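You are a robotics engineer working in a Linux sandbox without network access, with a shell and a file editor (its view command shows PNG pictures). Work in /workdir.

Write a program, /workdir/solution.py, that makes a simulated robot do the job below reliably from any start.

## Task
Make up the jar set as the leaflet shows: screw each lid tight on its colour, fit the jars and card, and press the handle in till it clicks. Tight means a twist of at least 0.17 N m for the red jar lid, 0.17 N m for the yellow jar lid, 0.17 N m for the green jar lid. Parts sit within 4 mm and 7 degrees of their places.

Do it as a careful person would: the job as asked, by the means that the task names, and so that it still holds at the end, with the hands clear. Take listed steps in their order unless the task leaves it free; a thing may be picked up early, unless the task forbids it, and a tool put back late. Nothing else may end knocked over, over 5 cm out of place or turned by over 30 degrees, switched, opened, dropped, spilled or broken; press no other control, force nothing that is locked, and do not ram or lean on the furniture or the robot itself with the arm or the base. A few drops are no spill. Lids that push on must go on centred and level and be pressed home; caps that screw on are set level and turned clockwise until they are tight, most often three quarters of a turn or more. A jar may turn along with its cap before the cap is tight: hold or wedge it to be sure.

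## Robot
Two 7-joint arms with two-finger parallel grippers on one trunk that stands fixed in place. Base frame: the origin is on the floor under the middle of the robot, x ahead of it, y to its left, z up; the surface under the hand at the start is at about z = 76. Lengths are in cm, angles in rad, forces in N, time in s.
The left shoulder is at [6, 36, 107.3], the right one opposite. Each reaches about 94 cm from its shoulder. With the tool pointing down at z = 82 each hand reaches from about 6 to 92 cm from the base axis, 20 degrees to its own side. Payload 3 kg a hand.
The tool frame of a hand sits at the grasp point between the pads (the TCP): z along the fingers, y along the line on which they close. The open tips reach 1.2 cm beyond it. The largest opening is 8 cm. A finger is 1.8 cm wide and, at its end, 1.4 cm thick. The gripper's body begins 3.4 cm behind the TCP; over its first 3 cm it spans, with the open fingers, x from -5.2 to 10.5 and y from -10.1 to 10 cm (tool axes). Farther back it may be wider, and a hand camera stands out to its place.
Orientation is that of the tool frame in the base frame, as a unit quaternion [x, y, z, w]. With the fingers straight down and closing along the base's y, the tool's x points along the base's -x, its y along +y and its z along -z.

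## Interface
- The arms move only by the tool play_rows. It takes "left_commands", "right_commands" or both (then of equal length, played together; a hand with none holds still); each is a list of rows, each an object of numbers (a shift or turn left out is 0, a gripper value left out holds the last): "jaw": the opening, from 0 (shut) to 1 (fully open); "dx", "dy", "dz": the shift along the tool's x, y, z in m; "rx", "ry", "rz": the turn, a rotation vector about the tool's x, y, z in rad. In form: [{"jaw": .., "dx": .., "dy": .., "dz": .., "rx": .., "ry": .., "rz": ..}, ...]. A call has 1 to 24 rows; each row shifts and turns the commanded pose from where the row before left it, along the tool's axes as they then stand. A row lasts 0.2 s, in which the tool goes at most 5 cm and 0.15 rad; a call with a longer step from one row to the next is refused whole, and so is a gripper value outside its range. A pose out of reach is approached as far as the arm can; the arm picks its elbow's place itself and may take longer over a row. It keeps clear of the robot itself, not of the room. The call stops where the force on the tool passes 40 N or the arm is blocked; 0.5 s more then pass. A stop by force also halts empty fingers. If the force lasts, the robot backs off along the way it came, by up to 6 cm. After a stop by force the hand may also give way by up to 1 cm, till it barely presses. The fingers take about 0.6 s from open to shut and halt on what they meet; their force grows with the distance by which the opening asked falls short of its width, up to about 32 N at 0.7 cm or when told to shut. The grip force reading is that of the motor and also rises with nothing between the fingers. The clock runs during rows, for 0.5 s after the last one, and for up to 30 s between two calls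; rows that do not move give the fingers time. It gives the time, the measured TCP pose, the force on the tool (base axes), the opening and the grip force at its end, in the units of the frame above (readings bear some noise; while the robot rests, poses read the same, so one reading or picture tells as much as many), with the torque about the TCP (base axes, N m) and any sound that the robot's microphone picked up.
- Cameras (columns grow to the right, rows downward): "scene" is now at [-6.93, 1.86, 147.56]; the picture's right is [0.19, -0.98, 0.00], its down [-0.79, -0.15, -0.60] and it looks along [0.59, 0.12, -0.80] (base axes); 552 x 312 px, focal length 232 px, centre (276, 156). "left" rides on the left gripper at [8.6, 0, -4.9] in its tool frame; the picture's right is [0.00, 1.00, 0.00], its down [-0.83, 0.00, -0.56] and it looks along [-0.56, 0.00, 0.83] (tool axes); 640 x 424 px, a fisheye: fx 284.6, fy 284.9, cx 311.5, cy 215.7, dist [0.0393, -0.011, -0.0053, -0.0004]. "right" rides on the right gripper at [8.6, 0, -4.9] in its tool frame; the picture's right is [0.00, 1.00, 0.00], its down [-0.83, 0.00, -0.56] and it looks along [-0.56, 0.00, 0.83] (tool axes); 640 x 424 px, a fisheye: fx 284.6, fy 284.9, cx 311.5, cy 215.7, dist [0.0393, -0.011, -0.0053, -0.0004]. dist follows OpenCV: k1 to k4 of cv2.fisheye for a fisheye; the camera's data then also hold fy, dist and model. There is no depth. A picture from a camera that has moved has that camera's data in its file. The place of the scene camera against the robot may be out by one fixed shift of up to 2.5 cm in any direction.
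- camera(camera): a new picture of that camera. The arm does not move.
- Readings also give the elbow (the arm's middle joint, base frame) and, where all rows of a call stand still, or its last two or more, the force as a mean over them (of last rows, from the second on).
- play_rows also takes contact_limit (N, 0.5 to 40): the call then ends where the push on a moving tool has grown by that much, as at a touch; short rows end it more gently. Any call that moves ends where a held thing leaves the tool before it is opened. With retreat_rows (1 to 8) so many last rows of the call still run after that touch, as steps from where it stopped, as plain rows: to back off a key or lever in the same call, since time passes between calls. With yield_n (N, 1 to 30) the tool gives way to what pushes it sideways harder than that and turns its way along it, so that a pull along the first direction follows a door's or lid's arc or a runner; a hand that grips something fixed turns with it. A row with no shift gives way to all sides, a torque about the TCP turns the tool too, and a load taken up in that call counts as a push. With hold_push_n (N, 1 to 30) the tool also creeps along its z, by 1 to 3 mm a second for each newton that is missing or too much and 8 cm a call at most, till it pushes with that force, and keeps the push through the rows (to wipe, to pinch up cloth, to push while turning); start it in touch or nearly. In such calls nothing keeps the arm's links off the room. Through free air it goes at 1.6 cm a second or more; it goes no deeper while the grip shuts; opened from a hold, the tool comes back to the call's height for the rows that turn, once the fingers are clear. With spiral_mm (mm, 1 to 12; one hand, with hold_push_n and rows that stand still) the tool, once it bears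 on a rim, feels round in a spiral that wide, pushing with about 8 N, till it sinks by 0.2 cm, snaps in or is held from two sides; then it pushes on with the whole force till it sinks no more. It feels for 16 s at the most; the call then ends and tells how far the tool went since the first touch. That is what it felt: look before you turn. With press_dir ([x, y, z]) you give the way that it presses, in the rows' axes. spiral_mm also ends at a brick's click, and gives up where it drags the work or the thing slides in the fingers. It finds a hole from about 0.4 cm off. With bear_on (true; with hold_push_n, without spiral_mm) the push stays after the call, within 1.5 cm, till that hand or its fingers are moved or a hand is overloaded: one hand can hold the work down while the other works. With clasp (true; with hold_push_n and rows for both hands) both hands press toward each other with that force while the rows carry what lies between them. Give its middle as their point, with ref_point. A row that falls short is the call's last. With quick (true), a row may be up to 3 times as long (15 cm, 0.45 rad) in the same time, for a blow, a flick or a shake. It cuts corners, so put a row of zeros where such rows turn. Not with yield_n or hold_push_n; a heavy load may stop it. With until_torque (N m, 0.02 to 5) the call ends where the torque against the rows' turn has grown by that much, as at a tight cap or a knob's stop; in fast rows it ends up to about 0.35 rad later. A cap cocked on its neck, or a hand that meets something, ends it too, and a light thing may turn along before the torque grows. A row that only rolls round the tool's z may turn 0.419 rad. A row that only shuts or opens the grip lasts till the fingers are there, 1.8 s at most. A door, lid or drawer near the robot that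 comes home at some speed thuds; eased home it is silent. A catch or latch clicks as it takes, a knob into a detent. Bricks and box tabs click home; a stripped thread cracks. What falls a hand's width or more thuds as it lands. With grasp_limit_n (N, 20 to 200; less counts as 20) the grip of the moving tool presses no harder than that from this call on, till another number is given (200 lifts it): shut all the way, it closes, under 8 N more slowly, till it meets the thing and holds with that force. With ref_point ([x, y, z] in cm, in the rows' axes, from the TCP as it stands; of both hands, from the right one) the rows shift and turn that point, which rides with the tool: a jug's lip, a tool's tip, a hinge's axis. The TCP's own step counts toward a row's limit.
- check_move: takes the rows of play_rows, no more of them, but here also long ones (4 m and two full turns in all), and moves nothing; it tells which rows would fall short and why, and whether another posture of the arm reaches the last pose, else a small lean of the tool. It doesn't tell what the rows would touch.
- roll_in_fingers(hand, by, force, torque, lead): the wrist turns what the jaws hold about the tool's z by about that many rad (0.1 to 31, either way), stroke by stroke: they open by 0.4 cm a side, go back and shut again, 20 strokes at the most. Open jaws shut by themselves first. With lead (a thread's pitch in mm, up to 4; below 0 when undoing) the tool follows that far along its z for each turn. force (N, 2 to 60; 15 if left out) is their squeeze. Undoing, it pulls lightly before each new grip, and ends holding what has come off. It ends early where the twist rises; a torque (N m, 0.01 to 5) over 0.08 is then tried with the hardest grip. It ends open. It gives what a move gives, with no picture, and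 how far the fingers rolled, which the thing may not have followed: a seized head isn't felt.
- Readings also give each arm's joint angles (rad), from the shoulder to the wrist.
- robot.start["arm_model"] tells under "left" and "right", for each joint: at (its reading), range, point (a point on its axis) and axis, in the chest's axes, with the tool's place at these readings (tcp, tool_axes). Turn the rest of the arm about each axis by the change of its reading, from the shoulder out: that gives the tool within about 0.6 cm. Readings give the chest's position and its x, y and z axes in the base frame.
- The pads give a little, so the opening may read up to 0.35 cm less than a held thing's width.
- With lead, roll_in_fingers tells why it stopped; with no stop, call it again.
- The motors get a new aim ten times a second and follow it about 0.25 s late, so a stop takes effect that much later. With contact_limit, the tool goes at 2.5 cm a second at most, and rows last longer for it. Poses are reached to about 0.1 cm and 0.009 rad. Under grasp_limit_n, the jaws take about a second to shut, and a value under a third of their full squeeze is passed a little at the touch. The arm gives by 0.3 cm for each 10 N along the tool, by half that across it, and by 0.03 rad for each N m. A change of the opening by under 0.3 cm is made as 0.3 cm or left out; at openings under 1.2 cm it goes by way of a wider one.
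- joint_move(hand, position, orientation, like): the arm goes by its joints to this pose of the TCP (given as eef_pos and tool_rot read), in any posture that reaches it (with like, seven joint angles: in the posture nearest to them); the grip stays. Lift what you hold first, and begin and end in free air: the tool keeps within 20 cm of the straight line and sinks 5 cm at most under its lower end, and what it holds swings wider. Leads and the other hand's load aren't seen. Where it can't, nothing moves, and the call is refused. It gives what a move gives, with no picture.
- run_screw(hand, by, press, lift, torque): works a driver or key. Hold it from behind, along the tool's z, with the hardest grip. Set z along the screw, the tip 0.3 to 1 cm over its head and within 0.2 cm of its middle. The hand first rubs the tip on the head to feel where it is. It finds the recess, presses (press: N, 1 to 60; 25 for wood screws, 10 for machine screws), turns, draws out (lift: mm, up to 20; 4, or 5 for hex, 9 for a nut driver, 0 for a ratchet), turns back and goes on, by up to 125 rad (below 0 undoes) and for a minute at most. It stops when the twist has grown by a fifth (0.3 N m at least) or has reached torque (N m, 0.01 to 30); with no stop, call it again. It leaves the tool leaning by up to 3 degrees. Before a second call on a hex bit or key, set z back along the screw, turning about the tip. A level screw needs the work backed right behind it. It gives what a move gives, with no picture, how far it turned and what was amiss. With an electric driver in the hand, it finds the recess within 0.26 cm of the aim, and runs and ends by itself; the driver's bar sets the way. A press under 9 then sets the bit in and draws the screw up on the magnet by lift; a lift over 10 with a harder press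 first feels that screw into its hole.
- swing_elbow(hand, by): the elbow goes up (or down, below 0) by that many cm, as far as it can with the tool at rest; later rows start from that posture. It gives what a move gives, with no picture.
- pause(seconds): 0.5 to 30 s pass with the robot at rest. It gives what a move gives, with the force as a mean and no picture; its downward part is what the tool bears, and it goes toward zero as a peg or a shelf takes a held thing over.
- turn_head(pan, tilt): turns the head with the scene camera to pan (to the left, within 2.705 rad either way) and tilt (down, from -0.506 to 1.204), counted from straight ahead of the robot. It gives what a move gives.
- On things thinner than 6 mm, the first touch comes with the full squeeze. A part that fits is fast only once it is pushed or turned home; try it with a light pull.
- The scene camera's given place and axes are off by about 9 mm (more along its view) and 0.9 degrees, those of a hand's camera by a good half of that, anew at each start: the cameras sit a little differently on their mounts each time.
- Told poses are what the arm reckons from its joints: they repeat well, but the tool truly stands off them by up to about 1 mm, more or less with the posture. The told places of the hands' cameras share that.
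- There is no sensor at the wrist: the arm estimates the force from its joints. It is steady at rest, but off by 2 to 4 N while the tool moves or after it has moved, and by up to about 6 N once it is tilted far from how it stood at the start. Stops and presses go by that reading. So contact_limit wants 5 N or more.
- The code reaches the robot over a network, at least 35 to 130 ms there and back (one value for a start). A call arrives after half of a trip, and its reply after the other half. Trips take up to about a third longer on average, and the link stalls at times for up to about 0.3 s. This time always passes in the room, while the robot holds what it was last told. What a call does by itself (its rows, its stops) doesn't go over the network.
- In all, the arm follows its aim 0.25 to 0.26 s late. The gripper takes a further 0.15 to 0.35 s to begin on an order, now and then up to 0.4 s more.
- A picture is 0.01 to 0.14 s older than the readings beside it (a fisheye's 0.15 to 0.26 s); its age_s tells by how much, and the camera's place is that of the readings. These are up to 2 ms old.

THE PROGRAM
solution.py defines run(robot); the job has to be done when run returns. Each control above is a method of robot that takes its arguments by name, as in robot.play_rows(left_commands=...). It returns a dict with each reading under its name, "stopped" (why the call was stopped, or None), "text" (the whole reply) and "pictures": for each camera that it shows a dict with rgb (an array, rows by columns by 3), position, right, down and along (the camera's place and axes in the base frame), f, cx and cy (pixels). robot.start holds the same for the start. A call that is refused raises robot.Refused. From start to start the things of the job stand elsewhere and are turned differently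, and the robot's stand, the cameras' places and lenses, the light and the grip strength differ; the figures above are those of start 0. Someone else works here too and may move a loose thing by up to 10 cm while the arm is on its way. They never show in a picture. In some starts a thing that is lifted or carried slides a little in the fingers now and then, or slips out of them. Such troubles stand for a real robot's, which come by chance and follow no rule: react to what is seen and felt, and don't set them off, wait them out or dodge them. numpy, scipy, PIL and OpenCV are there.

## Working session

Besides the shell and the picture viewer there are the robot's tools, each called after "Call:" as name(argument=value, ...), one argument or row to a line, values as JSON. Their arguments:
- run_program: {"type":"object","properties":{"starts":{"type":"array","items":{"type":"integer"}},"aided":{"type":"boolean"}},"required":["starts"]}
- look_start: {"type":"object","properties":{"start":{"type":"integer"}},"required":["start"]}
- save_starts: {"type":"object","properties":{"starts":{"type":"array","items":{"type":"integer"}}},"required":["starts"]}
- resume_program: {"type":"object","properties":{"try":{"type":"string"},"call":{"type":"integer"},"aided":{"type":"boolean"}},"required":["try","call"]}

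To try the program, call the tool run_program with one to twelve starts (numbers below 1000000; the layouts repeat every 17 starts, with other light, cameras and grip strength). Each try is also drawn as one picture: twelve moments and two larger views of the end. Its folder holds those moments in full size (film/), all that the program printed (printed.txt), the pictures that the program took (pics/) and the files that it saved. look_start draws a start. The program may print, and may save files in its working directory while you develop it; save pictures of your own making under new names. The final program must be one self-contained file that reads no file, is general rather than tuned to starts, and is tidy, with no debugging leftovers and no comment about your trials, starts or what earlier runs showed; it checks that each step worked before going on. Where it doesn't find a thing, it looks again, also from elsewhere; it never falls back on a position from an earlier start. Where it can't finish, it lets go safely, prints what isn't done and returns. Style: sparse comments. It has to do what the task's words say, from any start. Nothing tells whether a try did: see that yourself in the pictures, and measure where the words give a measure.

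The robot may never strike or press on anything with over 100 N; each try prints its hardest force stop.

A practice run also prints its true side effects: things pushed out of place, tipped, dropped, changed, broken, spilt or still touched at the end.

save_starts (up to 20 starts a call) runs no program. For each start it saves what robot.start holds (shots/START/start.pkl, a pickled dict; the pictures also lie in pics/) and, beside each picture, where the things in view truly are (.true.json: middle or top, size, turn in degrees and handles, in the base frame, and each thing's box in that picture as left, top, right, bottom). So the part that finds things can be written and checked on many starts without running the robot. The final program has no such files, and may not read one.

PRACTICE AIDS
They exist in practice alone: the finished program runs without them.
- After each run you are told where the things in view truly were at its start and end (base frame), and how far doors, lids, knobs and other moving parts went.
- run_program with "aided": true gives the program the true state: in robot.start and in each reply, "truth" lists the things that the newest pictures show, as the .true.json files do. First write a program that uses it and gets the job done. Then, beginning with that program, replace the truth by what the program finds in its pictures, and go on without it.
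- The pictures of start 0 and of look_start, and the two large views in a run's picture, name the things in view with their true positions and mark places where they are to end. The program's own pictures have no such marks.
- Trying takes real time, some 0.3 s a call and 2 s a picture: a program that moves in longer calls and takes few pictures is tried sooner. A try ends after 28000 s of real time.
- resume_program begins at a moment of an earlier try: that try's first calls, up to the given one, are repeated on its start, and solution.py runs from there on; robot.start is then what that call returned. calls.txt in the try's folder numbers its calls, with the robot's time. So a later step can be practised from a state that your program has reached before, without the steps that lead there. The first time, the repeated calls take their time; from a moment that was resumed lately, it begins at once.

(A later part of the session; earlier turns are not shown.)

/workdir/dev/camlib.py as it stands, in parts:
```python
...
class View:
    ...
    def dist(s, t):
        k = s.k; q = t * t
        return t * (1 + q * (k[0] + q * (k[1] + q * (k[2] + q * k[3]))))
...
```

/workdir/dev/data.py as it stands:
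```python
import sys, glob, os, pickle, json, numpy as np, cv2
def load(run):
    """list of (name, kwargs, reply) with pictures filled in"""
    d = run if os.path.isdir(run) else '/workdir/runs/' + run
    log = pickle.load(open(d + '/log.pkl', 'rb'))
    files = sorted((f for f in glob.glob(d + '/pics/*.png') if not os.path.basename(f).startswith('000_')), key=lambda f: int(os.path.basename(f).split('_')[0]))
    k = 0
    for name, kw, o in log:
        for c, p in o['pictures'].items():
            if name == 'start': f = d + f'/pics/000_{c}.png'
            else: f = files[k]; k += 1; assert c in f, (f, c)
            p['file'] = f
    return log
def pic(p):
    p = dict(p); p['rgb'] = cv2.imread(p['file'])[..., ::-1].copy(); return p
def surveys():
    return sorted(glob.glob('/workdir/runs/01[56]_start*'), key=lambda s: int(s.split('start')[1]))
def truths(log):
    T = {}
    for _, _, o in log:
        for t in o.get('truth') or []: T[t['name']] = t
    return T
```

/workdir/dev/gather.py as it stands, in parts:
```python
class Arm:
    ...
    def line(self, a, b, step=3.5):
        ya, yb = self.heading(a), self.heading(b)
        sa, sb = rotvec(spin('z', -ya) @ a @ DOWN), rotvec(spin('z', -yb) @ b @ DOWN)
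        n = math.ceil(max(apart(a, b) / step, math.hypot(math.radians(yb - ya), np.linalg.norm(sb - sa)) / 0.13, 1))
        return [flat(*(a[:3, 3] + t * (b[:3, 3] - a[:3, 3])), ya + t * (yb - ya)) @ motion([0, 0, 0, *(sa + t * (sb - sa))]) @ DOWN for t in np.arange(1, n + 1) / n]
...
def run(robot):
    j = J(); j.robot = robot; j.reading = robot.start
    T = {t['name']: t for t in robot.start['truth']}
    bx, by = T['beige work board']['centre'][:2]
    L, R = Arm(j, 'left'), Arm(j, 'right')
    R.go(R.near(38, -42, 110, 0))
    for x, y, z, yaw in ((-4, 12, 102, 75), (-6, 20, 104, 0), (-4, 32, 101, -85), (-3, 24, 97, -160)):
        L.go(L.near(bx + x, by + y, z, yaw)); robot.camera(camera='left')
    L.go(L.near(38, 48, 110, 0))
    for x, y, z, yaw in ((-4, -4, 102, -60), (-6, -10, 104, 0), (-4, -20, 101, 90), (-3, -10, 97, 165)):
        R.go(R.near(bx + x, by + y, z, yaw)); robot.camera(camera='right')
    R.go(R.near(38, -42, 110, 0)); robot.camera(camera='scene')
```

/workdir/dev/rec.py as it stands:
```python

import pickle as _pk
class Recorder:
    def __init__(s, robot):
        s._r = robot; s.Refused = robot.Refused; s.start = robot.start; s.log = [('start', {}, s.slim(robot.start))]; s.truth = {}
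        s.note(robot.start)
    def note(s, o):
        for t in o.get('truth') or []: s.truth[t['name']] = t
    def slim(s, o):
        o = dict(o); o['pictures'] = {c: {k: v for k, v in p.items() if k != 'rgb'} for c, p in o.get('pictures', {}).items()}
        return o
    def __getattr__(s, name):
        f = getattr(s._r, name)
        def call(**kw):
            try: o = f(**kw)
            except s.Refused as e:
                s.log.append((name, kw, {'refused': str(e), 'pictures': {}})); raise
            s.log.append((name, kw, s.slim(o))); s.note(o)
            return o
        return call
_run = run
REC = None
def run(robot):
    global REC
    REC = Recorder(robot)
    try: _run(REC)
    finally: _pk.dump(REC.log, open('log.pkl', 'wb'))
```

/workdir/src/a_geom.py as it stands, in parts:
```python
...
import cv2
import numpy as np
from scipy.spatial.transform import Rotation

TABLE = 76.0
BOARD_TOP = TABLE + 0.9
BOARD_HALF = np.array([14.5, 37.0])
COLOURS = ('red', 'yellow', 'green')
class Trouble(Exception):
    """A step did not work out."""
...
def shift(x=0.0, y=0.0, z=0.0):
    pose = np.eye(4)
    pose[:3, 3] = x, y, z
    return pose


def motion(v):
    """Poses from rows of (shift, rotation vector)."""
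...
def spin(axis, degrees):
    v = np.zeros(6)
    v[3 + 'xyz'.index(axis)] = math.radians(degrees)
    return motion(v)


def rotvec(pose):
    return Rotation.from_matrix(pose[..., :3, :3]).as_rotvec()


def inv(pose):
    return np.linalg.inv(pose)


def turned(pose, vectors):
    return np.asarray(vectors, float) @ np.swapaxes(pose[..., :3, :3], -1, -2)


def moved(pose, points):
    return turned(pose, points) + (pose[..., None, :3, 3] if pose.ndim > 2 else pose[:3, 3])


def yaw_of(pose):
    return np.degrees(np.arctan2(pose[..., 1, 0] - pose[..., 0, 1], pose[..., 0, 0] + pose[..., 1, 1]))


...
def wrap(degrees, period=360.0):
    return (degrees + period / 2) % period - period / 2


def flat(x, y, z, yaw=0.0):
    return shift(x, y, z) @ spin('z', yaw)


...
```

View /workdir/tmp/a.png

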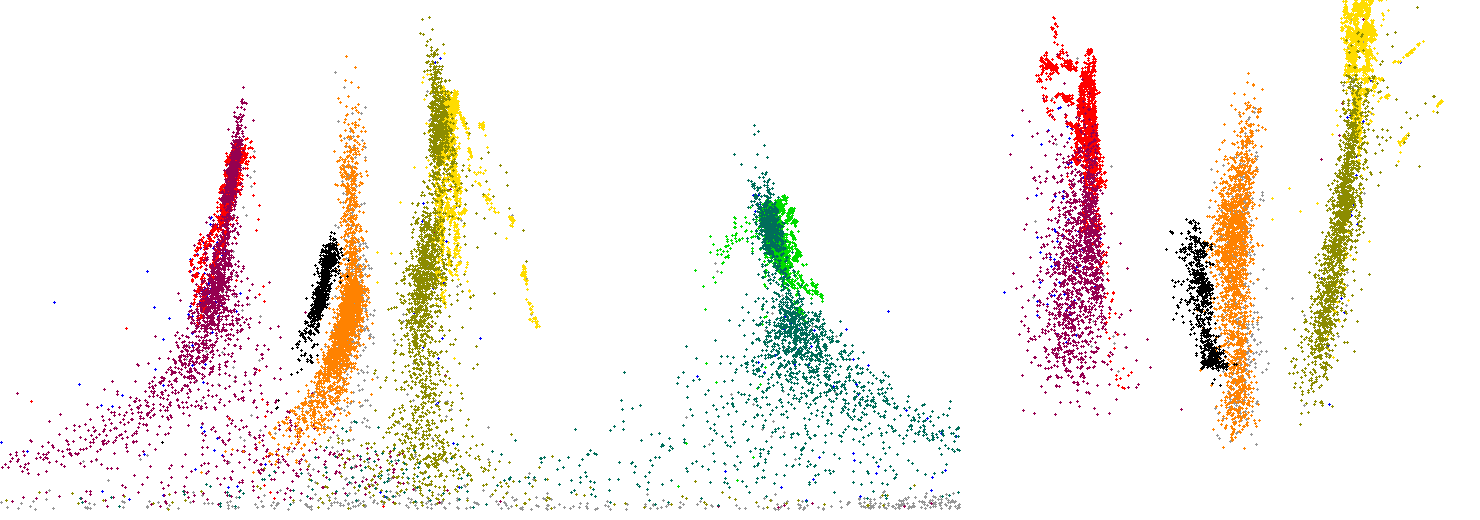

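```bash
cd /workdir; cat > src/b_shapes.py <<'E'


# ---------------------------------------------------------------- shapes

class Solid:
    """A union of boxes."""

    def __init__(self, frames=(), halves=()):
        self.frames = np.reshape(frames, (-1, 4, 4))
        self.halves = np.reshape(halves, (-1, 3))

    def at(self, pose):
        return Solid(pose @ self.frames, self.halves)

    def __add__(self, other):
        return Solid(np.concatenate([self.frames, other.frames]), np.concatenate([self.halves, other.halves]))

    def holds(self, points):
        return (np.abs(moved(inv(self.frames), points)) < self.halves[:, None]).all(-1).any(0)

    def hides(self, eye, points, grow=-0.04):
        back = inv(self.frames)
        start = moved(back, eye[None])
        way = moved(back, points) - start
        way[np.abs(way) < 1e-9] = 1e-9
        middle, span = -start / way, (self.halves[:, None] + grow) / np.abs(way)
        enter, leave = (middle - span).max(-1), (middle + span).min(-1)
        return ((enter < leave) & (enter < 1) & (leave > 0)).any(0)

    def gap(self, poses, other):
        """Clearance to the other solid, for this one at each of the poses."""
        poses = np.reshape(poses, (-1, 4, 4))
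        if not len(other.halves) or not len(self.halves):
            return np.full(len(poses), np.inf)
        rel = inv(poses[:, None] @ self.frames)[:, :, None] @ other.frames
        rot, way = rel[..., :3, :3], rel[..., :3, 3]
        size = np.abs(rot)
        mine = np.abs(way) - self.halves[:, None] - np.einsum('nabij,bj->nabi', size, other.halves)
        theirs = (np.abs(np.einsum('nabij,nabi->nabj', rot, way)) - other.halves
                  - np.einsum('nabij,ai->nabj', size, self.halves))
        return np.maximum(mine.max(-1), theirs.max(-1)).min((1, 2))


def boxes(*extents):
    ends = np.reshape(extents, (-1, 3, 2))
    return Solid([shift(*middle) for middle in ends.mean(-1)], np.abs(ends[..., 1] - ends[..., 0]) / 2)


def walls(x, y, outer, inner, top):
    (a, b), (c, d) = np.divide(outer, 2), np.divide(inner, 2)
    return boxes((x - a, x + a, y - b, y - d, 0, top), (x - a, x + a, y + d, y + b, 0, top),
                 (x - a, x - c, y - b, y + b, 0, top), (x + c, x + a, y - b, y + b, 0, top))


def pieces(a, b, length):
    points = np.linspace(a, b, max(1, round(math.dist(a, b) / length)) + 1)
    return list(zip(points[:-1], points[1:]))


def box_edges(solid, length):
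    """The visible creases of axis-aligned boxes, cut into short pieces."""
    found = {}
    for pose, half in zip(solid.frames, solid.halves):
        for axis in range(3):
            along, u, v = np.roll(np.eye(3), -axis, 0)
            around = 0.02 * np.array([u + v, u - v, v - u, -u - v])
            for corner in 50 * around * half + pose[:3, 3]:
                for a, b in pieces(corner - along * half, corner + along * half, length):
                    crease = all(solid.holds(p + around).sum() % 2 for p in (0.8 * a + 0.2 * b, 0.2 * a + 0.8 * b))
                    if crease and math.dist(a, b) > 0.7:
                        found[tuple(np.round(a + b, 1))] = (a, b)
    return np.array(list(found.values()))


def ring(radius, z, count):
    angle = np.linspace(0, 2 * np.pi, count + 1)
    return np.stack([radius * np.cos(angle), radius * np.sin(angle), np.full_like(angle, z)], 1)


def grid(xs, ys, zs):
    return np.array(list(itertools.product(xs, ys, zs)), float)


class Shape:
    """A kind of thing: its bulk, the edges to fit and the colours to look for.

    Each probe is (points, colour, weight, facing). An edge with a facing is only seen from that
    side; labelled edges run anticlockwise round a pale patch.
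    """

    def __init__(self, bulk, edges, probes=(), solid=Solid(), facing=None, labelled=False):
        self.bulk, self.edges, self.probes, self.solid, self.labelled = bulk, edges, probes, solid, labelled
        self.facing = np.zeros((len(edges), 3)) if facing is None else np.array(facing)
        self.middle = bulk.frames[0, :3, 3]


PITCH, FLOOR, WALL_TOP = 6.55, 0.8, 3.0
SLOT_Y, SOCKET_X = -4.43, 11.0
JAR_HALF, JAR_HEIGHT = 2.55, 7.3
LID_RADIUS, LID_HEIGHT = 2.5, 1.6
CARD_HEIGHT, HANDLE_HEIGHT = 4.6, 12.8


def carrier_shape():
    solid = boxes((-12.2, 12.2, -3.275, 3.275, 0, FLOOR)) + walls(0, SLOT_Y, (7.15, 1.35), (6.45, 0.55), 2.0)
    for x in (-PITCH, 0, PITCH):
        solid += walls(x, 0, (6.55, 6.55), (5.46, 5.46), WALL_TOP)
    for x in (-SOCKET_X, SOCKET_X):
        solid += walls(x, 0, (2.15, 3.2), (1.3, 2.15), WALL_TOP)
    body = np.vstack([grid(np.linspace(-9.4, 9.4, 7), (-2.9, 2.9), (2.6,)),
                      grid((-11.8, 11.8), (-2.8, 0, 2.8), (0.4,)), grid((-11.7, 11.7), (-1.2, 1.2), (2.6,))])
    slot = grid((-3, -1, 1, 3), (-4.7,), (1.6,))
    beside = np.vstack([slot * (1, -1, 1), grid((-8, -5.5, 5.5, 8), (-5, 5), (1.6,)), grid((-13.5, 13.5), (-2, 2), (1,))])
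    bulk = boxes((-9.83, 9.83, -3.28, 3.28, 0, WALL_TOP), (-12.2, 12.2, -3.28, 3.28, 0, FLOOR),
                 (-12.1, 12.1, -1.6, 1.6, 0, WALL_TOP), (-3.6, 3.6, -5.1, 0, 0, 2.0))
    return Shape(bulk, box_edges(solid, 2.2), [(body, 'wood', 0.8, None), (slot, 'wood', 0.2, None),
                                               (beside, 'wood', -0.3, None)], solid)


def jar_shape(colour):
    outline = np.array([(-1.37, 2.78), (1.37, 2.78), (1.37, 5.05), (-1.37, 5.05), (-1.37, 2.78)])
    outline = np.insert(outline, 1, -JAR_HALF, 1)
    label = np.array([piece for a, b in zip(outline, outline[1:]) for piece in pieces(a, b, 0.8)])
    sweets = np.vstack([grid((-1.6, 1.6), (-1.6, 1.6), (1.2, 2.0, 5.2)), ring(1.2, 6.3, 8)[1:]])
    edges, facing, probes = [], [], [(sweets, colour, 0.6, None)]
    for quarter in range(4):
        side = spin('z', 90 * quarter)
        edges.append(moved(side, label))
        facing += [-side[:3, 1]] * len(label)
        paper = grid((-1, 0, 1), (-JAR_HALF,), (3.1, 3.9, 4.7))
        border = np.vstack([grid((-1, 0, 1), (-JAR_HALF,), (2.4, 5.4)), grid((-1.7, 1.7), (-JAR_HALF,), (3.3, 4.5))])
        probes += [(moved(side, paper), 'pale', 0.6, -side[:3, 1]), (moved(side, border), 'pale', -0.5, -side[:3, 1])]
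    bulk = boxes((-JAR_HALF, JAR_HALF, -JAR_HALF, JAR_HALF, 0, JAR_HEIGHT))
    return Shape(bulk, np.concatenate(edges), probes, facing=facing, labelled=True)


def lid_shape(colour):
    edges, facing = [], []
    for z, up in ((LID_HEIGHT, 1), (0, -1)):
        rim = ring(LID_RADIUS, z, 24)
        edges += list(zip(rim, rim[1:]))
        facing += [(0, 0, 0) if up > 0 else ((a + b) * (1, 1, 0) / 5) for a, b in zip(rim, rim[1:])]
    body = np.vstack([ring(2.2, 1.35, 12)[1:], ring(2.2, 0.3, 8)[1:], ring(0.8, 0.8, 3)[1:]])
    beside = np.vstack([ring(3.2, 1.6, 12)[1:], ring(1.5, 5.5, 6)[1:]])
    return Shape(boxes((-LID_RADIUS, LID_RADIUS, -LID_RADIUS, LID_RADIUS, 0, LID_HEIGHT)), np.array(edges),
                 [(body, colour, 1.0, None), (beside, colour, -0.6, None)], facing=facing)


def plain_shape(solid, length, probes=()):
    return Shape(solid, box_edges(solid, length), probes, solid)


BOARD = plain_shape(boxes((-14.5, 14.5, -37, 37, -0.9, 0)), 3.0)
CARD = plain_shape(boxes((-3, 3, -0.1, 0.1, 0, CARD_HEIGHT)), 0.8)
BLOCK = plain_shape(boxes((-4, 4, -2, -0.2, 0, 1.7), (-4, 4, 0.2, 2, 0, 1.7), (-4, 4, -2, 2, 0, 0.5)), 1.5,
                    [(grid((-3.6, -1.2, 1.2, 3.6), (-1.6, 1.6), (0.3, 1.4)), 'wood', 1.0, None),
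                     (np.vstack([grid((-5, 5), (-1, 1), (1.7,)), grid((-2, 2), (-3, 3), (1.7,))]), 'wood', -0.5, None)])
HANDLE = plain_shape(boxes((-11.5, 11.5, -0.9, 0.9, 11.4, HANDLE_HEIGHT), (-11.5, -10.5, -0.9, 0.9, 0, 12),
                           (10.5, 11.5, -0.9, 0.9, 0, 12)), 2.0,
                     [(np.vstack([grid(np.linspace(-11, 11, 9), (-0.5, 0.5), (12.1,)),
                                  grid((-11, 11), (-0.5, 0.5), (3, 6, 9))]), 'wood', 1.0, None)])
HOLDER = boxes((-12.5, 12.5, -2.5, 2.5, 0, 2.1))
CARRIER = carrier_shape()
JARS = {colour: jar_shape(colour) for colour in COLOURS}
LIDS = {colour: lid_shape(colour) for colour in COLOURS}

PALM = boxes((-2.2, 2.2, -10.3, 10.3, -12, -3.4), (-3.2, 3.2, -4, 4, -12, -7), (-5.3, 0, -1.7, 1.7, -8.5, -4.2),
             (-4.6, 4.6, -9.5, 4.6, -28, -11))
CAMERA = boxes((7, 10.9, -1.3, 1.3, -8.6, -4.6), (2, 8, -0.6, 0.6, -10, -6.6))


def fingers(width):
    parts = [(0.9, 0, 1.4, -0.6, 1.2), (1.0, 0.4, 1.95, -1.4, -0.6), (1.1, 0.8, 2.6, -3.4, -1.4)]
    return boxes(*[(-x, x, side * (width / 2 + a), side * (width / 2 + b), top, tip)
                   for x, a, b, top, tip in parts for side in (-1, 1)])
E
cat > src/c_vision.py <<'E'


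# ---------------------------------------------------------------- vision

HUES = {'red': (-28, 7), 'wood': (12, 34), 'yellow': (39, 80), 'green': (105, 172)}
PLANAR, FREE = [0, 1, 5], [0, 1, 2, 3, 4, 5]
RANDOM = np.random.default_rng(0)


def ramp(value, low, high):
    return np.clip((value - low) / (high - low), 0, 1)


def sample(image, uv):
    table = uv.reshape(-1, 2).astype(np.float32)
    padded = np.zeros((-(-len(table) // 1024) * 1024, 2), np.float32)
    padded[:len(table)] = table
    values = cv2.remap(image, padded.reshape(-1, 1024, 2), None, cv2.INTER_LINEAR, borderMode=cv2.BORDER_REPLICATE)
    return values.reshape(len(padded), -1)[:len(table)].reshape(uv.shape[:-1] + image.shape[2:])


class View:
    """A picture, the place of its camera and the parts of the hand that stand in its way."""

    def __init__(self, picture, mount=np.eye(4), hand=Solid()):
        self.rgb = cv2.GaussianBlur(picture['rgb'].astype(np.float32), (0, 0), 0.7)
        self.told = shift(*picture['position'])
        self.told[:3, :3] = Rotation.from_matrix(np.stack([picture[k] for k in ('right', 'down', 'along')], 1)).as_matrix()
        self.pose, self.hand = self.told @ mount, hand
        self.focal = np.array([picture['f'], picture.get('fy', picture['f'])])
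        self.centre = np.array([picture['cx'], picture['cy']])
        self.dist = picture.get('dist')
        self.maps = {}
        self.clear = self.clear_pixels()

    @property
    def eye(self):
        return self.pose[:3, 3]

    def radius(self, angle):
        if self.dist is None:
            return np.tan(np.minimum(angle, 1.5))
        return angle * (1 + np.minimum(angle, 1.3) ** 2 * np.polyval(self.dist[::-1], np.minimum(angle, 1.3) ** 2))

    def project(self, points, pose=None):
        local = moved(inv(self.pose if pose is None else pose), points)
        off = np.hypot(local[..., 0], local[..., 1]) + 1e-9
        return local[..., :2] * (self.radius(np.arctan2(off, local[..., 2])) / off)[..., None] * self.focal + self.centre

    def clear_pixels(self):
        height, width = self.rgb.shape[:2]
        flat_uv = (np.stack(np.meshgrid(np.arange(2, width, 4), np.arange(2, height, 4)), -1) - self.centre) / self.focal
        off = np.linalg.norm(flat_uv, axis=-1) + 1e-9
        angles = np.linspace(0, 1.3, 200)
        angle = np.interp(off, self.radius(angles), angles)
        rays = np.dstack([flat_uv * (np.sin(angle) / off)[..., None], np.cos(angle)])
        blind = self.hand.hides(self.eye, moved(self.pose, 30 * rays.reshape(-1, 3)), 0.08).reshape(off.shape)
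        if self.dist is not None:
            blind |= off * self.focal[0] > 0.475 * width
        clear = cv2.resize(np.float32(~blind), (width, height), interpolation=cv2.INTER_NEAREST)
        clear[:3] = clear[-3:] = clear[:, :3] = clear[:, -3:] = 0
        return clear

    def balance(self, board):
        """Take the board for white."""
        uv = self.project(moved(board, grid(np.linspace(-13, 13, 27), np.linspace(-35, 35, 50), (0,))))
        pixels = sample(self.rgb, uv)[sample(self.clear, uv) > 0.99]
        if len(pixels) < 40:
            pixels = self.rgb[self.clear > 0][::50]
        pixels = pixels[(pixels.min(1) > 0.6 * pixels.max(1)) & (pixels.max(1) >= np.percentile(pixels.max(1), 25))]
        self.rgb *= 150 / (np.median(pixels, 0) if len(pixels) else self.rgb.mean((0, 1)))
        return self

    def colour(self, name):
        if name not in self.maps:
            hue, saturation, value = cv2.split(cv2.cvtColor(self.rgb / 150, cv2.COLOR_RGB2HSV))
            if name == 'pale':
                found = ramp(self.rgb.min(-1), 45, 110)
            else:
                low, high = HUES[name]
                found = ramp(-np.abs(wrap(hue - (low + high) / 2)), (low - high) / 2 - 3, (low - high) / 2 + 2)
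                found *= ramp(saturation, 0.12, 0.26) * ramp(value, 0.08, 0.2)
            self.maps[name] = found.astype(np.float32) * self.clear
        return self.maps[name]


def likeness(shape, poses, views):
    """How well the colours in the views agree with the shape at each of the poses."""
    total = np.zeros(len(poses))
    sided = {}
    for points, colour, weight, facing in shape.probes:
        hits, seen = np.zeros(len(poses)), np.zeros(len(poses))
        placed = moved(poses, points)
        for view in views:
            uv = view.project(placed)
            count = 1.0
            if facing is not None:
                way = view.eye - placed.mean(1)
                count = ramp(np.sum(turned(poses, facing[None])[:, 0] * way, 1) / np.linalg.norm(way, axis=1), 0.2, 0.6)
            hits += count * sample(view.colour(colour), uv).mean(1)
            seen += count * sample(view.clear, uv).mean(1)
        if facing is None:
            total += weight * hits / (seen + 0.1)
        else:
            sided[weight] = sided.get(weight, 0) + np.array([hits, seen])
    return total + sum(weight * hits / (seen + 0.1) for weight, (hits, seen) in sided.items())


def about(pose, middle, steps):
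    """The pose, shifted and turned about the given point of it by each of the steps."""
    pivot = shift(*moved(pose, middle))
    return pivot @ motion(steps) @ inv(pivot) @ pose


def climb(score, spread, count=200, rounds=4):
    """A random search, narrowed round by round; gives the best step and its score."""
    best, spread = np.zeros(len(spread)), np.array(spread, float)
    for _ in range(rounds):
        steps = best + spread * RANDOM.standard_normal((count, len(spread)))
        steps[0] = best
        scores = score(steps)
        order = np.argsort(-scores)[:count // 12]
        best, spread = steps[order[0]], 0.7 * steps[order].std(0) + 0.15 * spread
    return best, scores.max()


class Edges:
    """The contrast across the edges of a shape in one view, within reach cm of where they should lie."""

    STEPS = np.linspace(-1, 1, 41)

    def __init__(self, shape, pose, view, reach, others):
        ends = moved(pose, shape.edges)
        points = ends[:, :1] + np.linspace(0.1, 0.9, 7)[:, None] * (ends[:, 1:] - ends[:, :1])
        uv = view.project(points)
        way = view.eye - points[:, 3]
        distance = np.linalg.norm(way, axis=1)
        along = uv[:, -1] - uv[:, 0]
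        length = np.linalg.norm(along, axis=1)
        facing = np.sum(turned(pose, shape.facing) * way, 1) / distance
        keep = (length > 2) & (sample(view.clear, uv).min(1) > 0.99) & ((facing > 0.25) | ~shape.facing.any(1))
        for solid, grow in ((shape.solid.at(pose), -0.04), (others, 0.1)):
            keep[keep] = ~solid.hides(view.eye, points[keep, ::3].reshape(-1, 3), grow).reshape(-1, 3).any(1)
        self.view, self.index, self.count = view, np.flatnonzero(keep), int(keep.sum())
        self.points, self.uv = points[keep, 3], uv[keep, 3]
        self.normal = along[keep][:, ::-1] * (1, -1) / length[keep, None]
        self.scale = view.focal[0] / distance[keep]
        self.span = np.maximum(reach * self.scale, 2.5)
        self.contrast = np.zeros((self.count, len(self.STEPS)))
        if self.count:
            across = self.normal[:, None, None]
            lines = uv[keep, None] + (self.span[:, None] * self.STEPS)[..., None, None] * across
            slope = (sample(view.rgb, lines + 0.6 * across) - sample(view.rgb, lines - 0.6 * across)).mean(2)
            if shape.labelled:
                self.contrast = np.maximum(slope @ (0.2, 0.3, 0.9), 0)
            else:
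                self.contrast = np.linalg.norm(slope, axis=-1)
        self.weight = np.minimum(np.sqrt(length[keep] / 12), 1)

    def offsets(self, uv):
        return np.sum((uv - self.uv) * self.normal, -1)


def agree(edges, slopes, spread, pull=None, search=True):
    """The step that lays most edges on contrast, and how near each edge then comes to it.

    slopes gives each edge's shift in pixels for one spread of each unknown; pull is the way back
    to where the unknowns were expected, in the same units.
    """
    contrast, span, scale, weight = (np.concatenate([getattr(e, k) for e in edges])
                                     for k in ('contrast', 'span', 'scale', 'weight'))
    rows, last = np.arange(len(span)), len(Edges.STEPS) - 1
    pull = np.zeros(slopes.shape[1]) if pull is None else pull
    votes = contrast / (contrast.max(1, keepdims=True) + 6)
    step = np.zeros(slopes.shape[1])
    if search:
        smooth = cv2.GaussianBlur(votes ** 2, (7, 1), 1.2) * weight[:, None]
        smooth[:, [0, last]] = smooth.mean(1, keepdims=True)

        def score(steps):
            column = np.clip(np.rint((steps @ slopes.T / span + 1) * last / 2), 0, last).astype(int)
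            return smooth[rows, column].sum(1) - 0.15 * np.sum((steps - pull) ** 2, 1)
        step, _ = climb(score, spread, 1200, 6)
    before, here, after = contrast[:, :-2], contrast[:, 1:-1], contrast[:, 2:]
    peaks = (here >= before) & (here > after) & (here > 2.5)
    fine = 0.5 * (before - after) / np.minimum(before - 2 * here + after, -1e-6)
    places = (Edges.STEPS[1:-1] + np.clip(fine, -0.5, 0.5) * 2 / last) * span[:, None]
    noise = 0.35 + 0.02 * scale
    for window in (3.0, 2.0, 1.5, 1.5, 1.2, 1.2):
        miss = (places - (slopes @ step)[:, None]) / noise[:, None]
        claim = peaks * votes[:, 1:-1] * np.exp(-0.5 * (miss / window) ** 2)
        pick = claim.argmax(1)
        trust = claim[rows, pick] * weight / noise ** 2
        normal = slopes.T @ (slopes * trust[:, None]) + np.eye(len(step))
        step = np.linalg.solve(normal, slopes.T @ (trust * places[rows, pick]) + pull)
    return step, (claim[rows, pick] > 0.12) & (np.abs(miss[rows, pick]) < 1.5), normal


class Fit:
    """Where a thing was seen, and the share of its visible edges that bore this out."""

    def __init__(self, pose, share=0.0, count=0, slack=np.inf):
        self.pose, self.share, self.count, self.slack = pose, share, count, slack


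def fit(shape, pose, views, free=PLANAR, reach=0.6, turn=6.0, others=Solid(), axes=np.eye(4)):
    """Move the pose, along and about the free ones of the axes, until its edges lie on the pictures'."""
    units = (np.eye(6) * ([reach] * 3 + [math.radians(turn)] * 3))[free]
    units = turned(axes, units.reshape(-1, 3)).reshape(-1, 6)
    gone = np.zeros(len(free))
    for narrow in (1.0, 0.4, 0.2):
        edges = [Edges(shape, pose, view, 1.6 * reach * narrow + 0.1, others) for view in views]
        if sum(e.count for e in edges) < 6:
            return Fit(pose)
        nudges = about(pose, shape.middle, 0.01 * units) @ inv(pose)
        slopes = np.concatenate([100 * e.offsets(e.view.project(moved(nudges, e.points))).T for e in edges])
        step, good, normal = agree(edges, slopes, np.full(len(free), 0.6 * narrow), -gone, narrow > 0.3)
        pose = about(pose, shape.middle, step @ units)
        gone += step
    slack = np.sqrt(np.diag(units.T @ np.linalg.inv(normal) @ units)[:3].sum())
    return Fit(pose, good.mean(), int(good.sum()), slack)


def rough_board(views):
    """The board is the patch that lacks the blue of the cloth round it."""
    inside = grid(np.linspace(-13, 13, 6), np.linspace(-35, 35, 12), (0,))
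    outside = np.vstack([grid(np.linspace(-13, 13, 9), (-39, 39), (-0.9,)), grid((-16.5,), np.linspace(-35, 35, 18), (-0.9,)),
                         grid((15.7,), np.linspace(-35, 35, 8), (-0.9,))])
    blues = [cv2.GaussianBlur((v.rgb[..., 2] - v.rgb[..., 0]) / (v.rgb.sum(-1) + 30), (0, 0), 1.5) for v in views]

    def score(poses):
        total = 0
        for points, sign in ((outside, 1), (inside, -1)):
            uvs = [view.project(moved(poses, points)) for view in views]
            seen = [sample(view.clear, uv) for view, uv in zip(views, uvs)]
            blue = sum(s * np.clip(sample(b, uv), -0.1, 0.2) for s, b, uv in zip(seen, blues, uvs))
            total += sign * (blue / (sum(seen) + 0.1)).mean(1)
        return total
    places = grid(np.arange(35, 95, 1.5), np.arange(-35, 50, 1.5), (BOARD_TOP,))
    poses = motion(np.hstack([places, np.zeros_like(places)]))
    pose = poses[score(poses).argmax()]
    step, _ = climb(lambda steps: score(about(pose, np.zeros(3), steps)), (1, 1, 0, 0, 0, 0.04))
    return about(pose, np.zeros(3), step)


def calibrate(groups, things):
    """Find each camera's seat on its mount from things seen in its group of views.

    things holds (shape, pose) pairs; gives the mounts, the things' poses and the share of edges met.
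    """
    seat_units = np.diag([0.5] * 3 + [0.01] * 3)
    place_units = np.diag([1.0, 1.0, 0, 0, 0, 0.03])[PLANAR]
    mounts = [inv(views[0].told) @ views[0].pose for views in groups]
    poses = [pose for _, pose in things]
    size = 6 * len(groups) + 3 * len(things)
    for reach in (2.0, 1.0, 0.5, 0.3) if len(things) == 1 else (0.3, 0.2):
        edges, slopes = [], []
        for (g, views), (t, (shape, _)) in itertools.product(enumerate(groups), enumerate(things)):
            others = sum((s.bulk.at(p) for (s, _), p in zip(things, poses) if s not in (shape, BOARD)), Solid())
            nudges = about(poses[t], shape.middle, 0.01 * place_units) @ inv(poses[t])
            for view in views:
                e = Edges(shape, poses[t], view, reach, others)
                slope = np.zeros((e.count, size))
                slope[:, 6 * g:6 * g + 6] = e.offsets(view.project(e.points, view.pose @ motion(0.01 * seat_units))).T
                slope[:, 6 * len(groups) + 3 * t:][:, :3] = e.offsets(view.project(moved(nudges, e.points))).T
                edges.append(e)
                slopes.append(100 * slope)
        step, good, _ = agree(edges, np.concatenate(slopes), np.full(size, 0.4 * reach), search=reach > 0.6)
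        for g, views in enumerate(groups):
            mounts[g] = mounts[g] @ motion(step[6 * g:6 * g + 6] @ seat_units)
            for view in views:
                view.pose = view.told @ mounts[g]
        for t, (shape, _) in enumerate(things):
            poses[t] = about(poses[t], shape.middle, step[6 * len(groups) + 3 * t:][:3] @ place_units)
    return mounts, poses, good.mean()
E
cat > dev/vis.py <<'E'
import sys, time; sys.path.insert(0,'/workdir/dev')
from data import *
for f in ('a_geom','b_shapes','c_vision'): exec(compile(open(f'/workdir/src/{f}.py').read(), f, 'exec'))
def tool(o,h):
    T=shift(*o[h+'_eef_pos']); T[:3,:3]=Rotation.from_quat(o[h+'_tool_rot']).as_matrix(); return T
def views_of(log, mounts=None):
    last=log[0][2]; out=[]
    for n,kw,o in log:
        if 'left_eef_pos' in o: last=o
        for c,p in o['pictures'].items():
            hand=Solid() if c=='scene' else (PALM+fingers(last[c+'_grip_width'])).at(tool(last,c))
            v=View(pic(p),np.eye(4) if not mounts or c not in mounts else mounts[c],hand); v.cam=c; v.first=n=='start'; v.file=p['file']; out.append(v)
    return out
def vec(T): return np.r_[T[:3,3],np.degrees(rotvec(T))]
def draw(v,items,scale=3,crop=None,others=Solid(),pad=25,size=None):
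    im=cv2.imread(v.file)[...,::-1]
    E=[(Edges(s,p,v,0.2,others),s,p) for s,p in items]
    if crop:
        uv=v.project(np.vstack([moved(p,s.edges).reshape(-1,3) for s,p in items])); lo=np.clip(uv.min(0)-pad,0,[630,414]).astype(int); hi=np.clip(uv.max(0)+pad,lo+10,[640,424]).astype(int)
    else: lo=np.array([0,0]); hi=np.array(im.shape[1::-1])
    if size: scale=size/max(hi-lo)
    im=cv2.resize(im[lo[1]:hi[1],lo[0]:hi[0]],None,fx=scale,fy=scale,interpolation=cv2.INTER_CUBIC)
    for e,s,p in E:
        for a,b in moved(p,s.edges[e.index]):
            q=((v.project(np.array([a*.75+b*.25,a*.25+b*.75]))-lo+.5)*scale-.5)*16
            cv2.line(im,tuple(q[0].astype(int)),tuple(q[1].astype(int)),(0,255,255),1,cv2.LINE_AA,4)
    return im[::-1,::-1] if v.cam!='scene' else im
def save(rows,f='/workdir/tmp/a.png'):
    R=[]
    for r in rows:
        h=max(i.shape[0] for i in r); R.append(np.hstack([np.pad(i,((0,h-i.shape[0]),(0,4),(0,0))) for i in r]))
    w=max(r.shape[1] for r in R); cv2.imwrite(f,np.vstack([np.pad(r,((0,4),(0,w-r.shape[1]),(0,0))) for r in R])[...,::-1])
np.set_printoptions(precision=2,suppress=True,linewidth=170)
E
cat > tmp/t1.py <<'E'
import sys; sys.path.insert(0,'dev')
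from vis import *
print(len(CARRIER.edges),len(BOARD.edges),len(HANDLE.edges),len(CARD.edges))
out={}
for r in surveys():
    t0=time.time(); log=load(r); T=truths(log); V=views_of(log); B=T['beige work board']
    b0=rough_board([v for v in V if v.first]); t1=time.time()
    G=[[v for v in V if v.cam==c and not v.first] for c in('left','right')]
    b1=rough_board(G[0]+G[1])
    M,(b,),sh=calibrate(G,[(BOARD,b1)])
    e=lambda b: np.r_[b[:2,3]-B['centre'][:2],yaw_of(b)-B['yaw']-90]
    print(r[-2:],e(b0),e(b1),e(b),'%.2f'%sh,vec(M[0]),vec(M[1]),'%.1f %.1f'%(t1-t0,time.time()-t1))
E
python3 tmp/t1.py
```

```text
138 144 102 56
t0 [ 0.25 -1.14 -0.55] [-0.07 -0.72 -1.02] [ 0.06 -0.02 -0.1 ] 0.87 [ 0.53 -0.03 -0.27 -0.5   0.05 -0.04] [-0.36 -0.05  0.44 -0.16 -0.01 -0.36] 0.5 0.5
t1 [-0.7  -0.87 -0.59] [ 0.34 -1.83 -0.11] [ 0.13  0.04 -0.43] 0.73 [-0.01  0.31 -0.46  0.7   0.06  0.02] [ 0.18 -0.26  0.25 -0.17  0.26  0.19] 0.5 0.4
t2 [ 0.14  0.22 -0.63] [-0.13 -0.47  0.39] [ 0.04 -0.1  -0.01] 0.80 [ 0.31 -0.04  0.13 -0.1   0.72  0.42] [ 0.49  0.36 -0.06  0.19  0.1   0.1 ] 0.5 0.4
t3 [-0.25  0.96 -1.32] [0.2  0.33 0.26] [ 0.03 -0.06 -0.35] 0.79 [ 0.14 -0.01  0.05  0.02 -0.   -0.13] [-0.69  0.2   0.81 -0.58 -0.27 -0.05] 0.5 0.4
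t4 [ 0.57 -1.   -0.07] [ 0.04 -1.17 -0.69] [ 0.08 -0.09  0.18] 0.78 [ 0.1  -0.06  0.2  -0.31  0.06 -0.31] [-0.22 -0.13 -0.39  0.55 -0.09  0.14] 0.5 0.4
t5 [-0.1  -0.31  0.15] [ 0.08 -0.45  0.09] [ 0.09 -0.   -0.02] 0.89 [-0.01  0.63 -0.64  0.26 -0.58 -0.36] [ 0.22 -0.18  0.1  -0.39  0.4   0.18] 0.5 0.4
t6 [-1.65  1.16 -3.49] [-0.08 -0.43  1.72] [ 0.09 -0.23  0.2 ] 0.74 [-0.07 -0.18  1.1   0.36  0.15 -0.85] [ 0.1   0.37  0.04  0.27 -1.22  0.07] 0.5 0.4
t7 [-0.33 -2.94  0.05] [ 0.05 -0.26  0.2 ] [-0.06  0.04  0.08] 0.86 [-0.16 -0.12 -0.23  0.48 -0.33  0.11] [ 0.41  0.54 -0.35 -0.31  0.64 -0.04] 0.5 0.4
t8 [1.07 0.56 0.09] [ 0.16  0.71 -0.87] [ 0.09 -0.06 -0.23] 0.79 [ 0.45  0.3   0.17  0.14 -0.06  0.65] [-0.39 -0.53 -0.75  0.14  0.22 -0.04] 0.5 0.4
t9 [ 0.93 -0.98 -0.14] [ 0.25 -0.93 -0.03] [ 0.02 -0.01  0.31] 0.78 [ 0.08 -0.15 -0.48  0.56  0.16 -0.28] [ 0.2   0.46  0.68  0.15 -0.5  -0.37] 0.5 0.4
10 [-0.55 -0.45 -0.93] [ 0.1  -0.35  0.34] [ 0.01 -0.09 -0.13] 0.80 [ 0.21 -0.02  0.06  0.12  0.29 -0.15] [-0.47  0.52  0.08 -0.71 -0.31  0.35] 0.5 0.4
11 [ 0.55 -0.82 -1.46] [-0.   -0.85 -0.42] [0.14 0.01 0.04] 0.85 [ 0.73 -0.85 -0.18 -0.9  -0.03 -0.41] [-0.6   0.18  0.1  -0.26  0.52  0.06] 0.5 0.4
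12 [ 0.26  0.12 -0.39] [0.04 0.73 0.06] [-0.03 -0.01 -0.33] 0.82 [ 0.38 -0.14 -0.27  0.02  0.44  0.01] [ 0.01  0.23 -0.39 -0.17  0.06  0.16] 0.5 0.4
13 [ 0.3  -0.25  0.45] [-0.01 -1.33  0.72] [-0.69 -0.78  0.13] 0.69 [-0.82  0.03 -0.09 -0.    0.39  0.21] [-0.25 -0.48  0.7  -0.12  0.06 -0.03] 0.5 0.4
14 [0.21 0.72 0.13] [ 0.28 -0.92  0.22] [-0.02 -0.03  0.11] 0.63 [-0.71 -0.15 -1.52 -0.13  0.81 -0.42] [ 0.03 -0.02  1.08 -0.6  -0.23 -0.32] 0.4 0.3
```

```bash
cd /workdir; python3 - <<'E'
s=open('src/c_vision.py').read()
i=s.index('def calibrate(')
s=s[:i]+'''def calibrate(views, board):
    """The camera's true seat on its mount: the one under which all views agree on the cloth's pattern."""
    spots = grid(np.arange(-26, 32, 0.37), np.arange(-52, 66, 0.37), (-0.9,))
    spots = moved(board, spots[(np.abs(spots[:, :2]) > BOARD_HALF + 1.5).any(1)])
    patterns, seen = [], []
    for view in views:
        grey = view.rgb.mean(-1)
        detail = cv2.GaussianBlur(grey, (0, 0), 1.0) - cv2.GaussianBlur(grey, (0, 0), 6)
        patterns.append(detail / np.sqrt(cv2.GaussianBlur(detail ** 2, (0, 0), 8) + 4))
        soft = cv2.GaussianBlur(view.rgb, (0, 0), 2.5)
        cloth = cv2.erode(np.float32(soft[..., 2] > 1.25 * soft[..., 0]) * view.clear, np.ones((7, 7)))
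        seen.append((sample(cloth, view.project(spots)) > 0.9) & (np.linalg.norm(spots - view.eye, axis=1) < 58))
    shared = np.flatnonzero(np.sum(seen, 0) >= 2)
    if len(shared) < 300:
        raise Trouble('too little of the table cloth is in view to check the camera')
    units = np.diag([0.35, 0.35, 0.5, 0.006, 0.006, 0.006])
    step = np.zeros(6)
    for count in (1200, 8000):
        chosen = RANDOM.permutation(shared)[:count]
        points, weight = spots[chosen], np.float32(seen)[:, None, chosen]
        base = [view.project(points, view.told @ motion(step @ units)) for view in views]
        flows = [view.project(points, view.told @ motion((step + np.eye(6)) @ units)) - uv for view, uv in zip(views, base)]

        def differences(steps):
            values = np.array([sample(p, uv + np.tensordot(steps, flow, 1)) for p, uv, flow in zip(patterns, base, flows)])
            return (values - (values * weight).sum(0) / weight.sum(0)) * weight
        guess = np.zeros(6)
        if count < 2000:
            guess, _ = climb(lambda steps: -(differences(steps) ** 2).sum((0, 2)), np.ones(6), 1500, 6)
        result = least_squares(lambda s: np.append(differences(s[None] - 1).ravel(), 2 * (s - 1 + step)), guess + 1,
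                               loss='soft_l1', diff_step=0.05)
        step = step + result.x - 1
    return motion(step @ units), np.mean(result.fun ** 2) / np.mean(weight)
'''
open('src/c_vision.py','w').write(s)
s=open('src/a_geom.py').read().replace("import numpy as np\n","import numpy as np\nfrom scipy.optimize import least_squares\n"); open('src/a_geom.py','w').write(s)
E
cat > tmp/t1.py <<'E'
import sys; sys.path.insert(0,'dev')
from vis import *
out={}
for r in surveys():
    t0=time.time(); log=load(r); T=truths(log); V=views_of(log); B=T['beige work board']
    G=[[v for v in V if v.cam==c and not v.first] for c in('left','right')]
    b1=rough_board(G[0]+G[1]); M=[];Q=[]; t1=time.time()
    for g in G:
        m,q=calibrate([v.balance(b1) for v in g],b1); M.append(m); Q.append(q)
        for v in g: v.pose=v.told@m
    t2=time.time()
    F=[fit(BOARD,b1,g,reach=1.2,turn=2) for g in G]
    e=lambda b: np.r_[b[:2,3]-B['centre'][:2],yaw_of(b)-B['yaw']-90]
    print(r[-2:],e(F[0].pose),e(F[1].pose),np.array([F[0].share,F[1].share]),np.array(Q),vec(M[0]),vec(M[1]),'%.1f'%(t2-t1))
    out[r]=(dict(left=M[0],right=M[1]),F[0].pose)
pickle.dump(out,open('tmp/cals.pkl','wb'))
E
python3 tmp/t1.py
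```

```text
t0 [ 0.32 -0.14  0.19] [-0.07  0.69 -0.16] [0.53 0.51] [0.1  0.14] [ 0.46 -0.16  0.11 -0.53  0.26 -0.25] [-0.14  0.02 -0.09 -0.13 -0.31 -0.23] 1.7
t1 [0.31 0.27 0.37] [ 0.08  0.02 -0.12] [0.5  0.74] [0.09 0.08] [-0.25 -0.17 -0.83  0.03  0.44 -0.35] [ 0.06 -0.29  0.34 -0.15  0.43 -0.06] 1.7
t2 [ 0.05 -0.07  0.11] [ 0.19 -0.48 -0.12] [0.79 0.5 ] [0.09 0.11] [ 0.27 -0.06  0.13 -0.    0.76  0.27] [0.46 0.25 0.3  0.2  0.16 0.29] 1.8
t3 [ 0.4  -0.18  0.14] [ 0.13 -0.13 -1.22] [0.56 0.65] [0.09 0.18] [ 0.11 -0.17  0.45 -0.14  0.21 -0.62] [-0.24  0.06  0.78 -0.67 -0.98  0.57] 1.9
t4 [-0.26  0.02 -0.39] [ 0.17 -0.01 -0.28] [0.64 0.78] [0.1 0.1] [ 0.13 -0.07  0.02 -0.11 -0.08  0.12] [ 0.05 -0.3  -0.33  0.32 -0.46  0.5 ] 2.0
t5 [ 0.42 -0.16  0.4 ] [ 0.07  0.49 -0.12] [0.6  0.82] [0.09 0.08] [-0.09  0.45 -0.17  0.14 -0.37 -0.69] [ 0.23 -0.28 -0.03 -0.5   0.34  0.27] 1.8
t6 [-0.16 -0.37 -0.73] [-0.22  0.84  0.58] [0.62 0.48] [0.11 0.15] [ 0.14 -0.3   1.32  0.24 -0.24 -0.13] [ 0.09  0.35 -0.59  0.06 -1.02 -0.23] 1.6
t7 [-0.08  0.02  0.04] [ 0.13  0.28 -0.32] [0.54 0.58] [0.08 0.07] [-0.27 -0.28 -0.06  0.45 -0.08  0.3 ] [ 0.63  0.3  -0.03 -0.55  0.25  0.28] 1.8
t8 [ 0.57 -0.05  0.71] [ 0.11  0.71 -0.7 ] [0.58 0.52] [0.09 0.11] [ 0.2   0.06  0.57 -0.06  0.32 -0.15] [-0.23 -0.5  -1.03  0.06  0.    0.36] 2.0
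t9 [ 0.48 -0.2   0.98] [-0.14  0.78  0.24] [0.58 0.52] [0.08 0.09] [-0.14 -0.32  0.09  0.46  0.5  -0.81] [ 0.26  0.45  0.26  0.07 -0.52 -0.27] 2.0
10 [ 0.17 -0.12  0.22] [-0.2   0.54 -0.08] [0.67 0.54] [0.09 0.12] [ 0.04 -0.13  0.23  0.08  0.62 -0.37] [-0.16  0.68 -0.39 -0.5  -0.54  0.18] 2.0
11 [0.27 0.41 0.86] [ 0.16 -0.04 -0.3 ] [0.53 0.85] [0.12 0.1 ] [ 0.32 -0.71 -0.59 -0.72  0.5  -0.96] [-0.41  0.03  0.04 -0.39  0.28  0.32] 1.5
12 [ 0.16 -0.14 -0.12] [ 0.05 -0.65 -0.3 ] [0.48 0.59] [0.08 0.08] [ 0.33 -0.22  0.09  0.07  0.53 -0.17] [ 0.07  0.14 -0.12 -0.13 -0.04  0.12] 1.9
13 [ 0.46 -0.24  0.38] [-0.14  0.77 -0.1 ] [0.56 0.53] [0.09 0.09] [-0.61 -0.18 -1.32 -0.33  0.19 -0.12] [-0.81  0.17  0.63 -0.08 -0.1   0.02] 1.7
14 [ 0.32 -0.21  0.28] [-0.06  0.51 -0.01] [0.5  0.45] [0.1  0.11] [-0.   -0.17 -1.43  0.02  0.15 -0.47] [ 0.19 -0.16  0.71 -0.79 -0.38 -0.34] 1.6
```

```bash
cd /workdir; sed -e "s/robot.camera(camera='left')/robot.camera(camera='left'); j.reading = robot.pause(seconds=0.5); robot.camera(camera='left'); j.reading = robot.pause(seconds=0.5); robot.camera(camera='left')/; s/robot.camera(camera='right')/robot.camera(camera='right'); j.reading = robot.pause(seconds=0.5); robot.camera(camera='right'); j.reading = robot.pause(seconds=0.5); robot.camera(camera='right')/" dev/gather.py > tmp/g2.py; cat src/a_geom.py tmp/g2.py dev/rec.py > solution.py
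```

```text
(no output)
```

Call:
run_program(
  starts=[0],
  aided=true,
)

```text
start 0: the program ran to its end; ended at 55 s after 52 calls; force stops 0; side effects: none; picture: runs/017_start0/film.png
truly, at the start (base frame, cm): wooden jar carrier middle [53.3, 7.9, 78.4], turned -90.0 degrees; red sweet jar middle [52.3, 28.0, 80.5], turned -107.0 degrees; yellow sweet jar middle [42.7, 1.1, 80.5], turned 119.0 degrees; green sweet jar middle [36.5, 39.6, 80.5], turned -97.0 degrees; whale card middle [59.8, -13.1, 79.7], turned -90.0 degrees; red jar lid middle [52.0, -12.6, 77.7], turned 91.0 degrees; yellow jar lid middle [41.6, 9.5, 77.7], turned 118.0 degrees; green jar lid middle [34.5, -5.5, 77.4], turned 179.0 degrees; carrying handle middle [51.3, -24.6, 83.8], turned 0.0 degrees; gift with a red bow middle [76.0, 35.7, 85.9], turned -89.0 degrees; handle holder middle [51.3, -24.6, 77.9], turned 0.0 degrees; slotted block middle [59.8, -13.1, 77.7], turned -90.0 degrees; beige work board middle [50.3, 7.9, 76.4], turned -90.0 degrees; leaflet middle [76.5, -0.9, 89.3], turned -89.0 degrees; maroon gift middle [76.1, 35.9, 79.2], turned -91.0 degrees
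truly, at the end (base frame, cm): wooden jar carrier middle [53.3, 7.9, 78.4], turned -90.0 degrees; red sweet jar middle [52.3, 28.0, 80.5], turned -107.0 degrees; yellow sweet jar middle [42.7, 1.1, 80.5], turned 119.0 degrees; green sweet jar middle [36.5, 39.6, 80.5], turned -97.0 degrees; whale card middle [59.8, -13.1, 79.7], turned -90.0 degrees; red jar lid middle [52.0, -12.6, 77.7], turned 91.0 degrees; yellow jar lid middle [41.6, 9.5, 77.7], turned 118.0 degrees; green jar lid middle [34.5, -5.5, 77.4], turned 179.0 degrees; carrying handle middle [51.3, -24.6, 83.8], turned 0.0 degrees; handle holder middle [51.3, -24.6, 77.9], turned 0.0 degrees
```

```bash
cd /workdir; cat > tmp/t2.py <<'E'
import sys; sys.path.insert(0,'dev')
from vis import *
log=load('017_start0'); V=[v for v in views_of(log) if not v.first and v.cam!='scene']
def flow(a,b):
    g=[cv2.cvtColor(v.rgb,cv2.COLOR_RGB2GRAY).astype(np.uint8) for v in (a,b)]
    p=cv2.goodFeaturesToTrack(g[0],300,0.02,8,mask=cv2.erode(a.clear,np.ones((21,21))).astype(np.uint8)); q,s,_=cv2.calcOpticalFlowPyrLK(g[0],g[1],p,None)
    return np.median(np.linalg.norm(q-p,axis=-1))
for i in range(0,len(V),3):
    a,b,c=V[i:i+3]; print('px %.2f %.2f'%(flow(a,c),flow(b,c)),vec(inv(a.told)@c.told),vec(inv(b.told)@c.told))
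b1=flat(50.3,7.9,76.9)
for k in range(3):
    for g in (V[k:12:3],V[12+k::3]):
        m,q=calibrate([v.balance(b1) for v in g],b1)
        for v in g: v.pose=v.told@m
        F=fit(BOARD,b1,g,reach=1.0,turn=2); print(k,vec(m),'%.3f'%q,vec(F.pose),'%.2f'%F.share)
save([[draw(v,[(BOARD,b1),(CARRIER,flat(54.32,7.9,76.9,-90))],1.5) for v in V[k:k+9:3]] for k in (2,14)])
E
python3 tmp/t2.py
```

```text
px 1.15 0.18 [ 0.01 -0.01  0.01  0.   -0.05  0.17] [ 0.  0.  0. -0. -0. -0.]
px 1.24 0.41 [-0.    0.   -0.02  0.02  0.1  -0.11] [ 0.  0.  0. -0. -0. -0.]
px 0.61 0.23 [-0.06  0.03  0.01  0.02  0.12 -0.17] [ 0.    0.   -0.   -0.    0.   -0.01]
px 0.97 0.24 [-0.03  0.03  0.01 -0.01  0.12 -0.12] [-0.  0.  0.  0. -0. -0.]
px 1.40 0.14 [-0.06  0.11  0.04  0.05  0.1  -0.02] [ 0.  0.  0.  0. -0. -0.]
px 1.42 0.13 [ 0.05 -0.    0.02  0.02 -0.11  0.13] [ 0.  0.  0. -0.  0. -0.]
px 1.34 0.16 [ 0.01 -0.04 -0.04  0.02 -0.1   0.18] [ 0.  0.  0. -0. -0. -0.]
px 0.98 0.08 [ 0.04 -0.01 -0.01  0.01 -0.13  0.1 ] [-0.   -0.    0.   -0.01  0.    0.  ]
0 [ 0.43 -0.12 -0.08 -0.51  0.37 -0.36] 0.106 [50.44  7.87 76.9   0.    0.    0.09] 0.54
0 [ 0.05 -0.    0.01 -0.21 -0.66  0.26] 0.119 [50.38  8.67 76.9   0.    0.   -0.94] 0.57
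1 [ 0.52 -0.1  -0.19 -0.48  0.18 -0.19] 0.094 [50.38  7.9  76.9   0.    0.   -0.05] 0.88
1 [ 0.02 -0.01  0.24 -0.12 -0.62  0.21] 0.104 [50.43  8.05 76.9   0.    0.   -0.76] 0.76
2 [ 0.4  -0.1  -0.17 -0.49  0.4  -0.39] 0.094 [50.49  7.91 76.9   0.    0.    0.23] 0.91
2 [-0.02 -0.03  0.24 -0.15 -0.51  0.07] 0.104 [50.4   8.22 76.9   0.    0.   -0.58] 0.78
```

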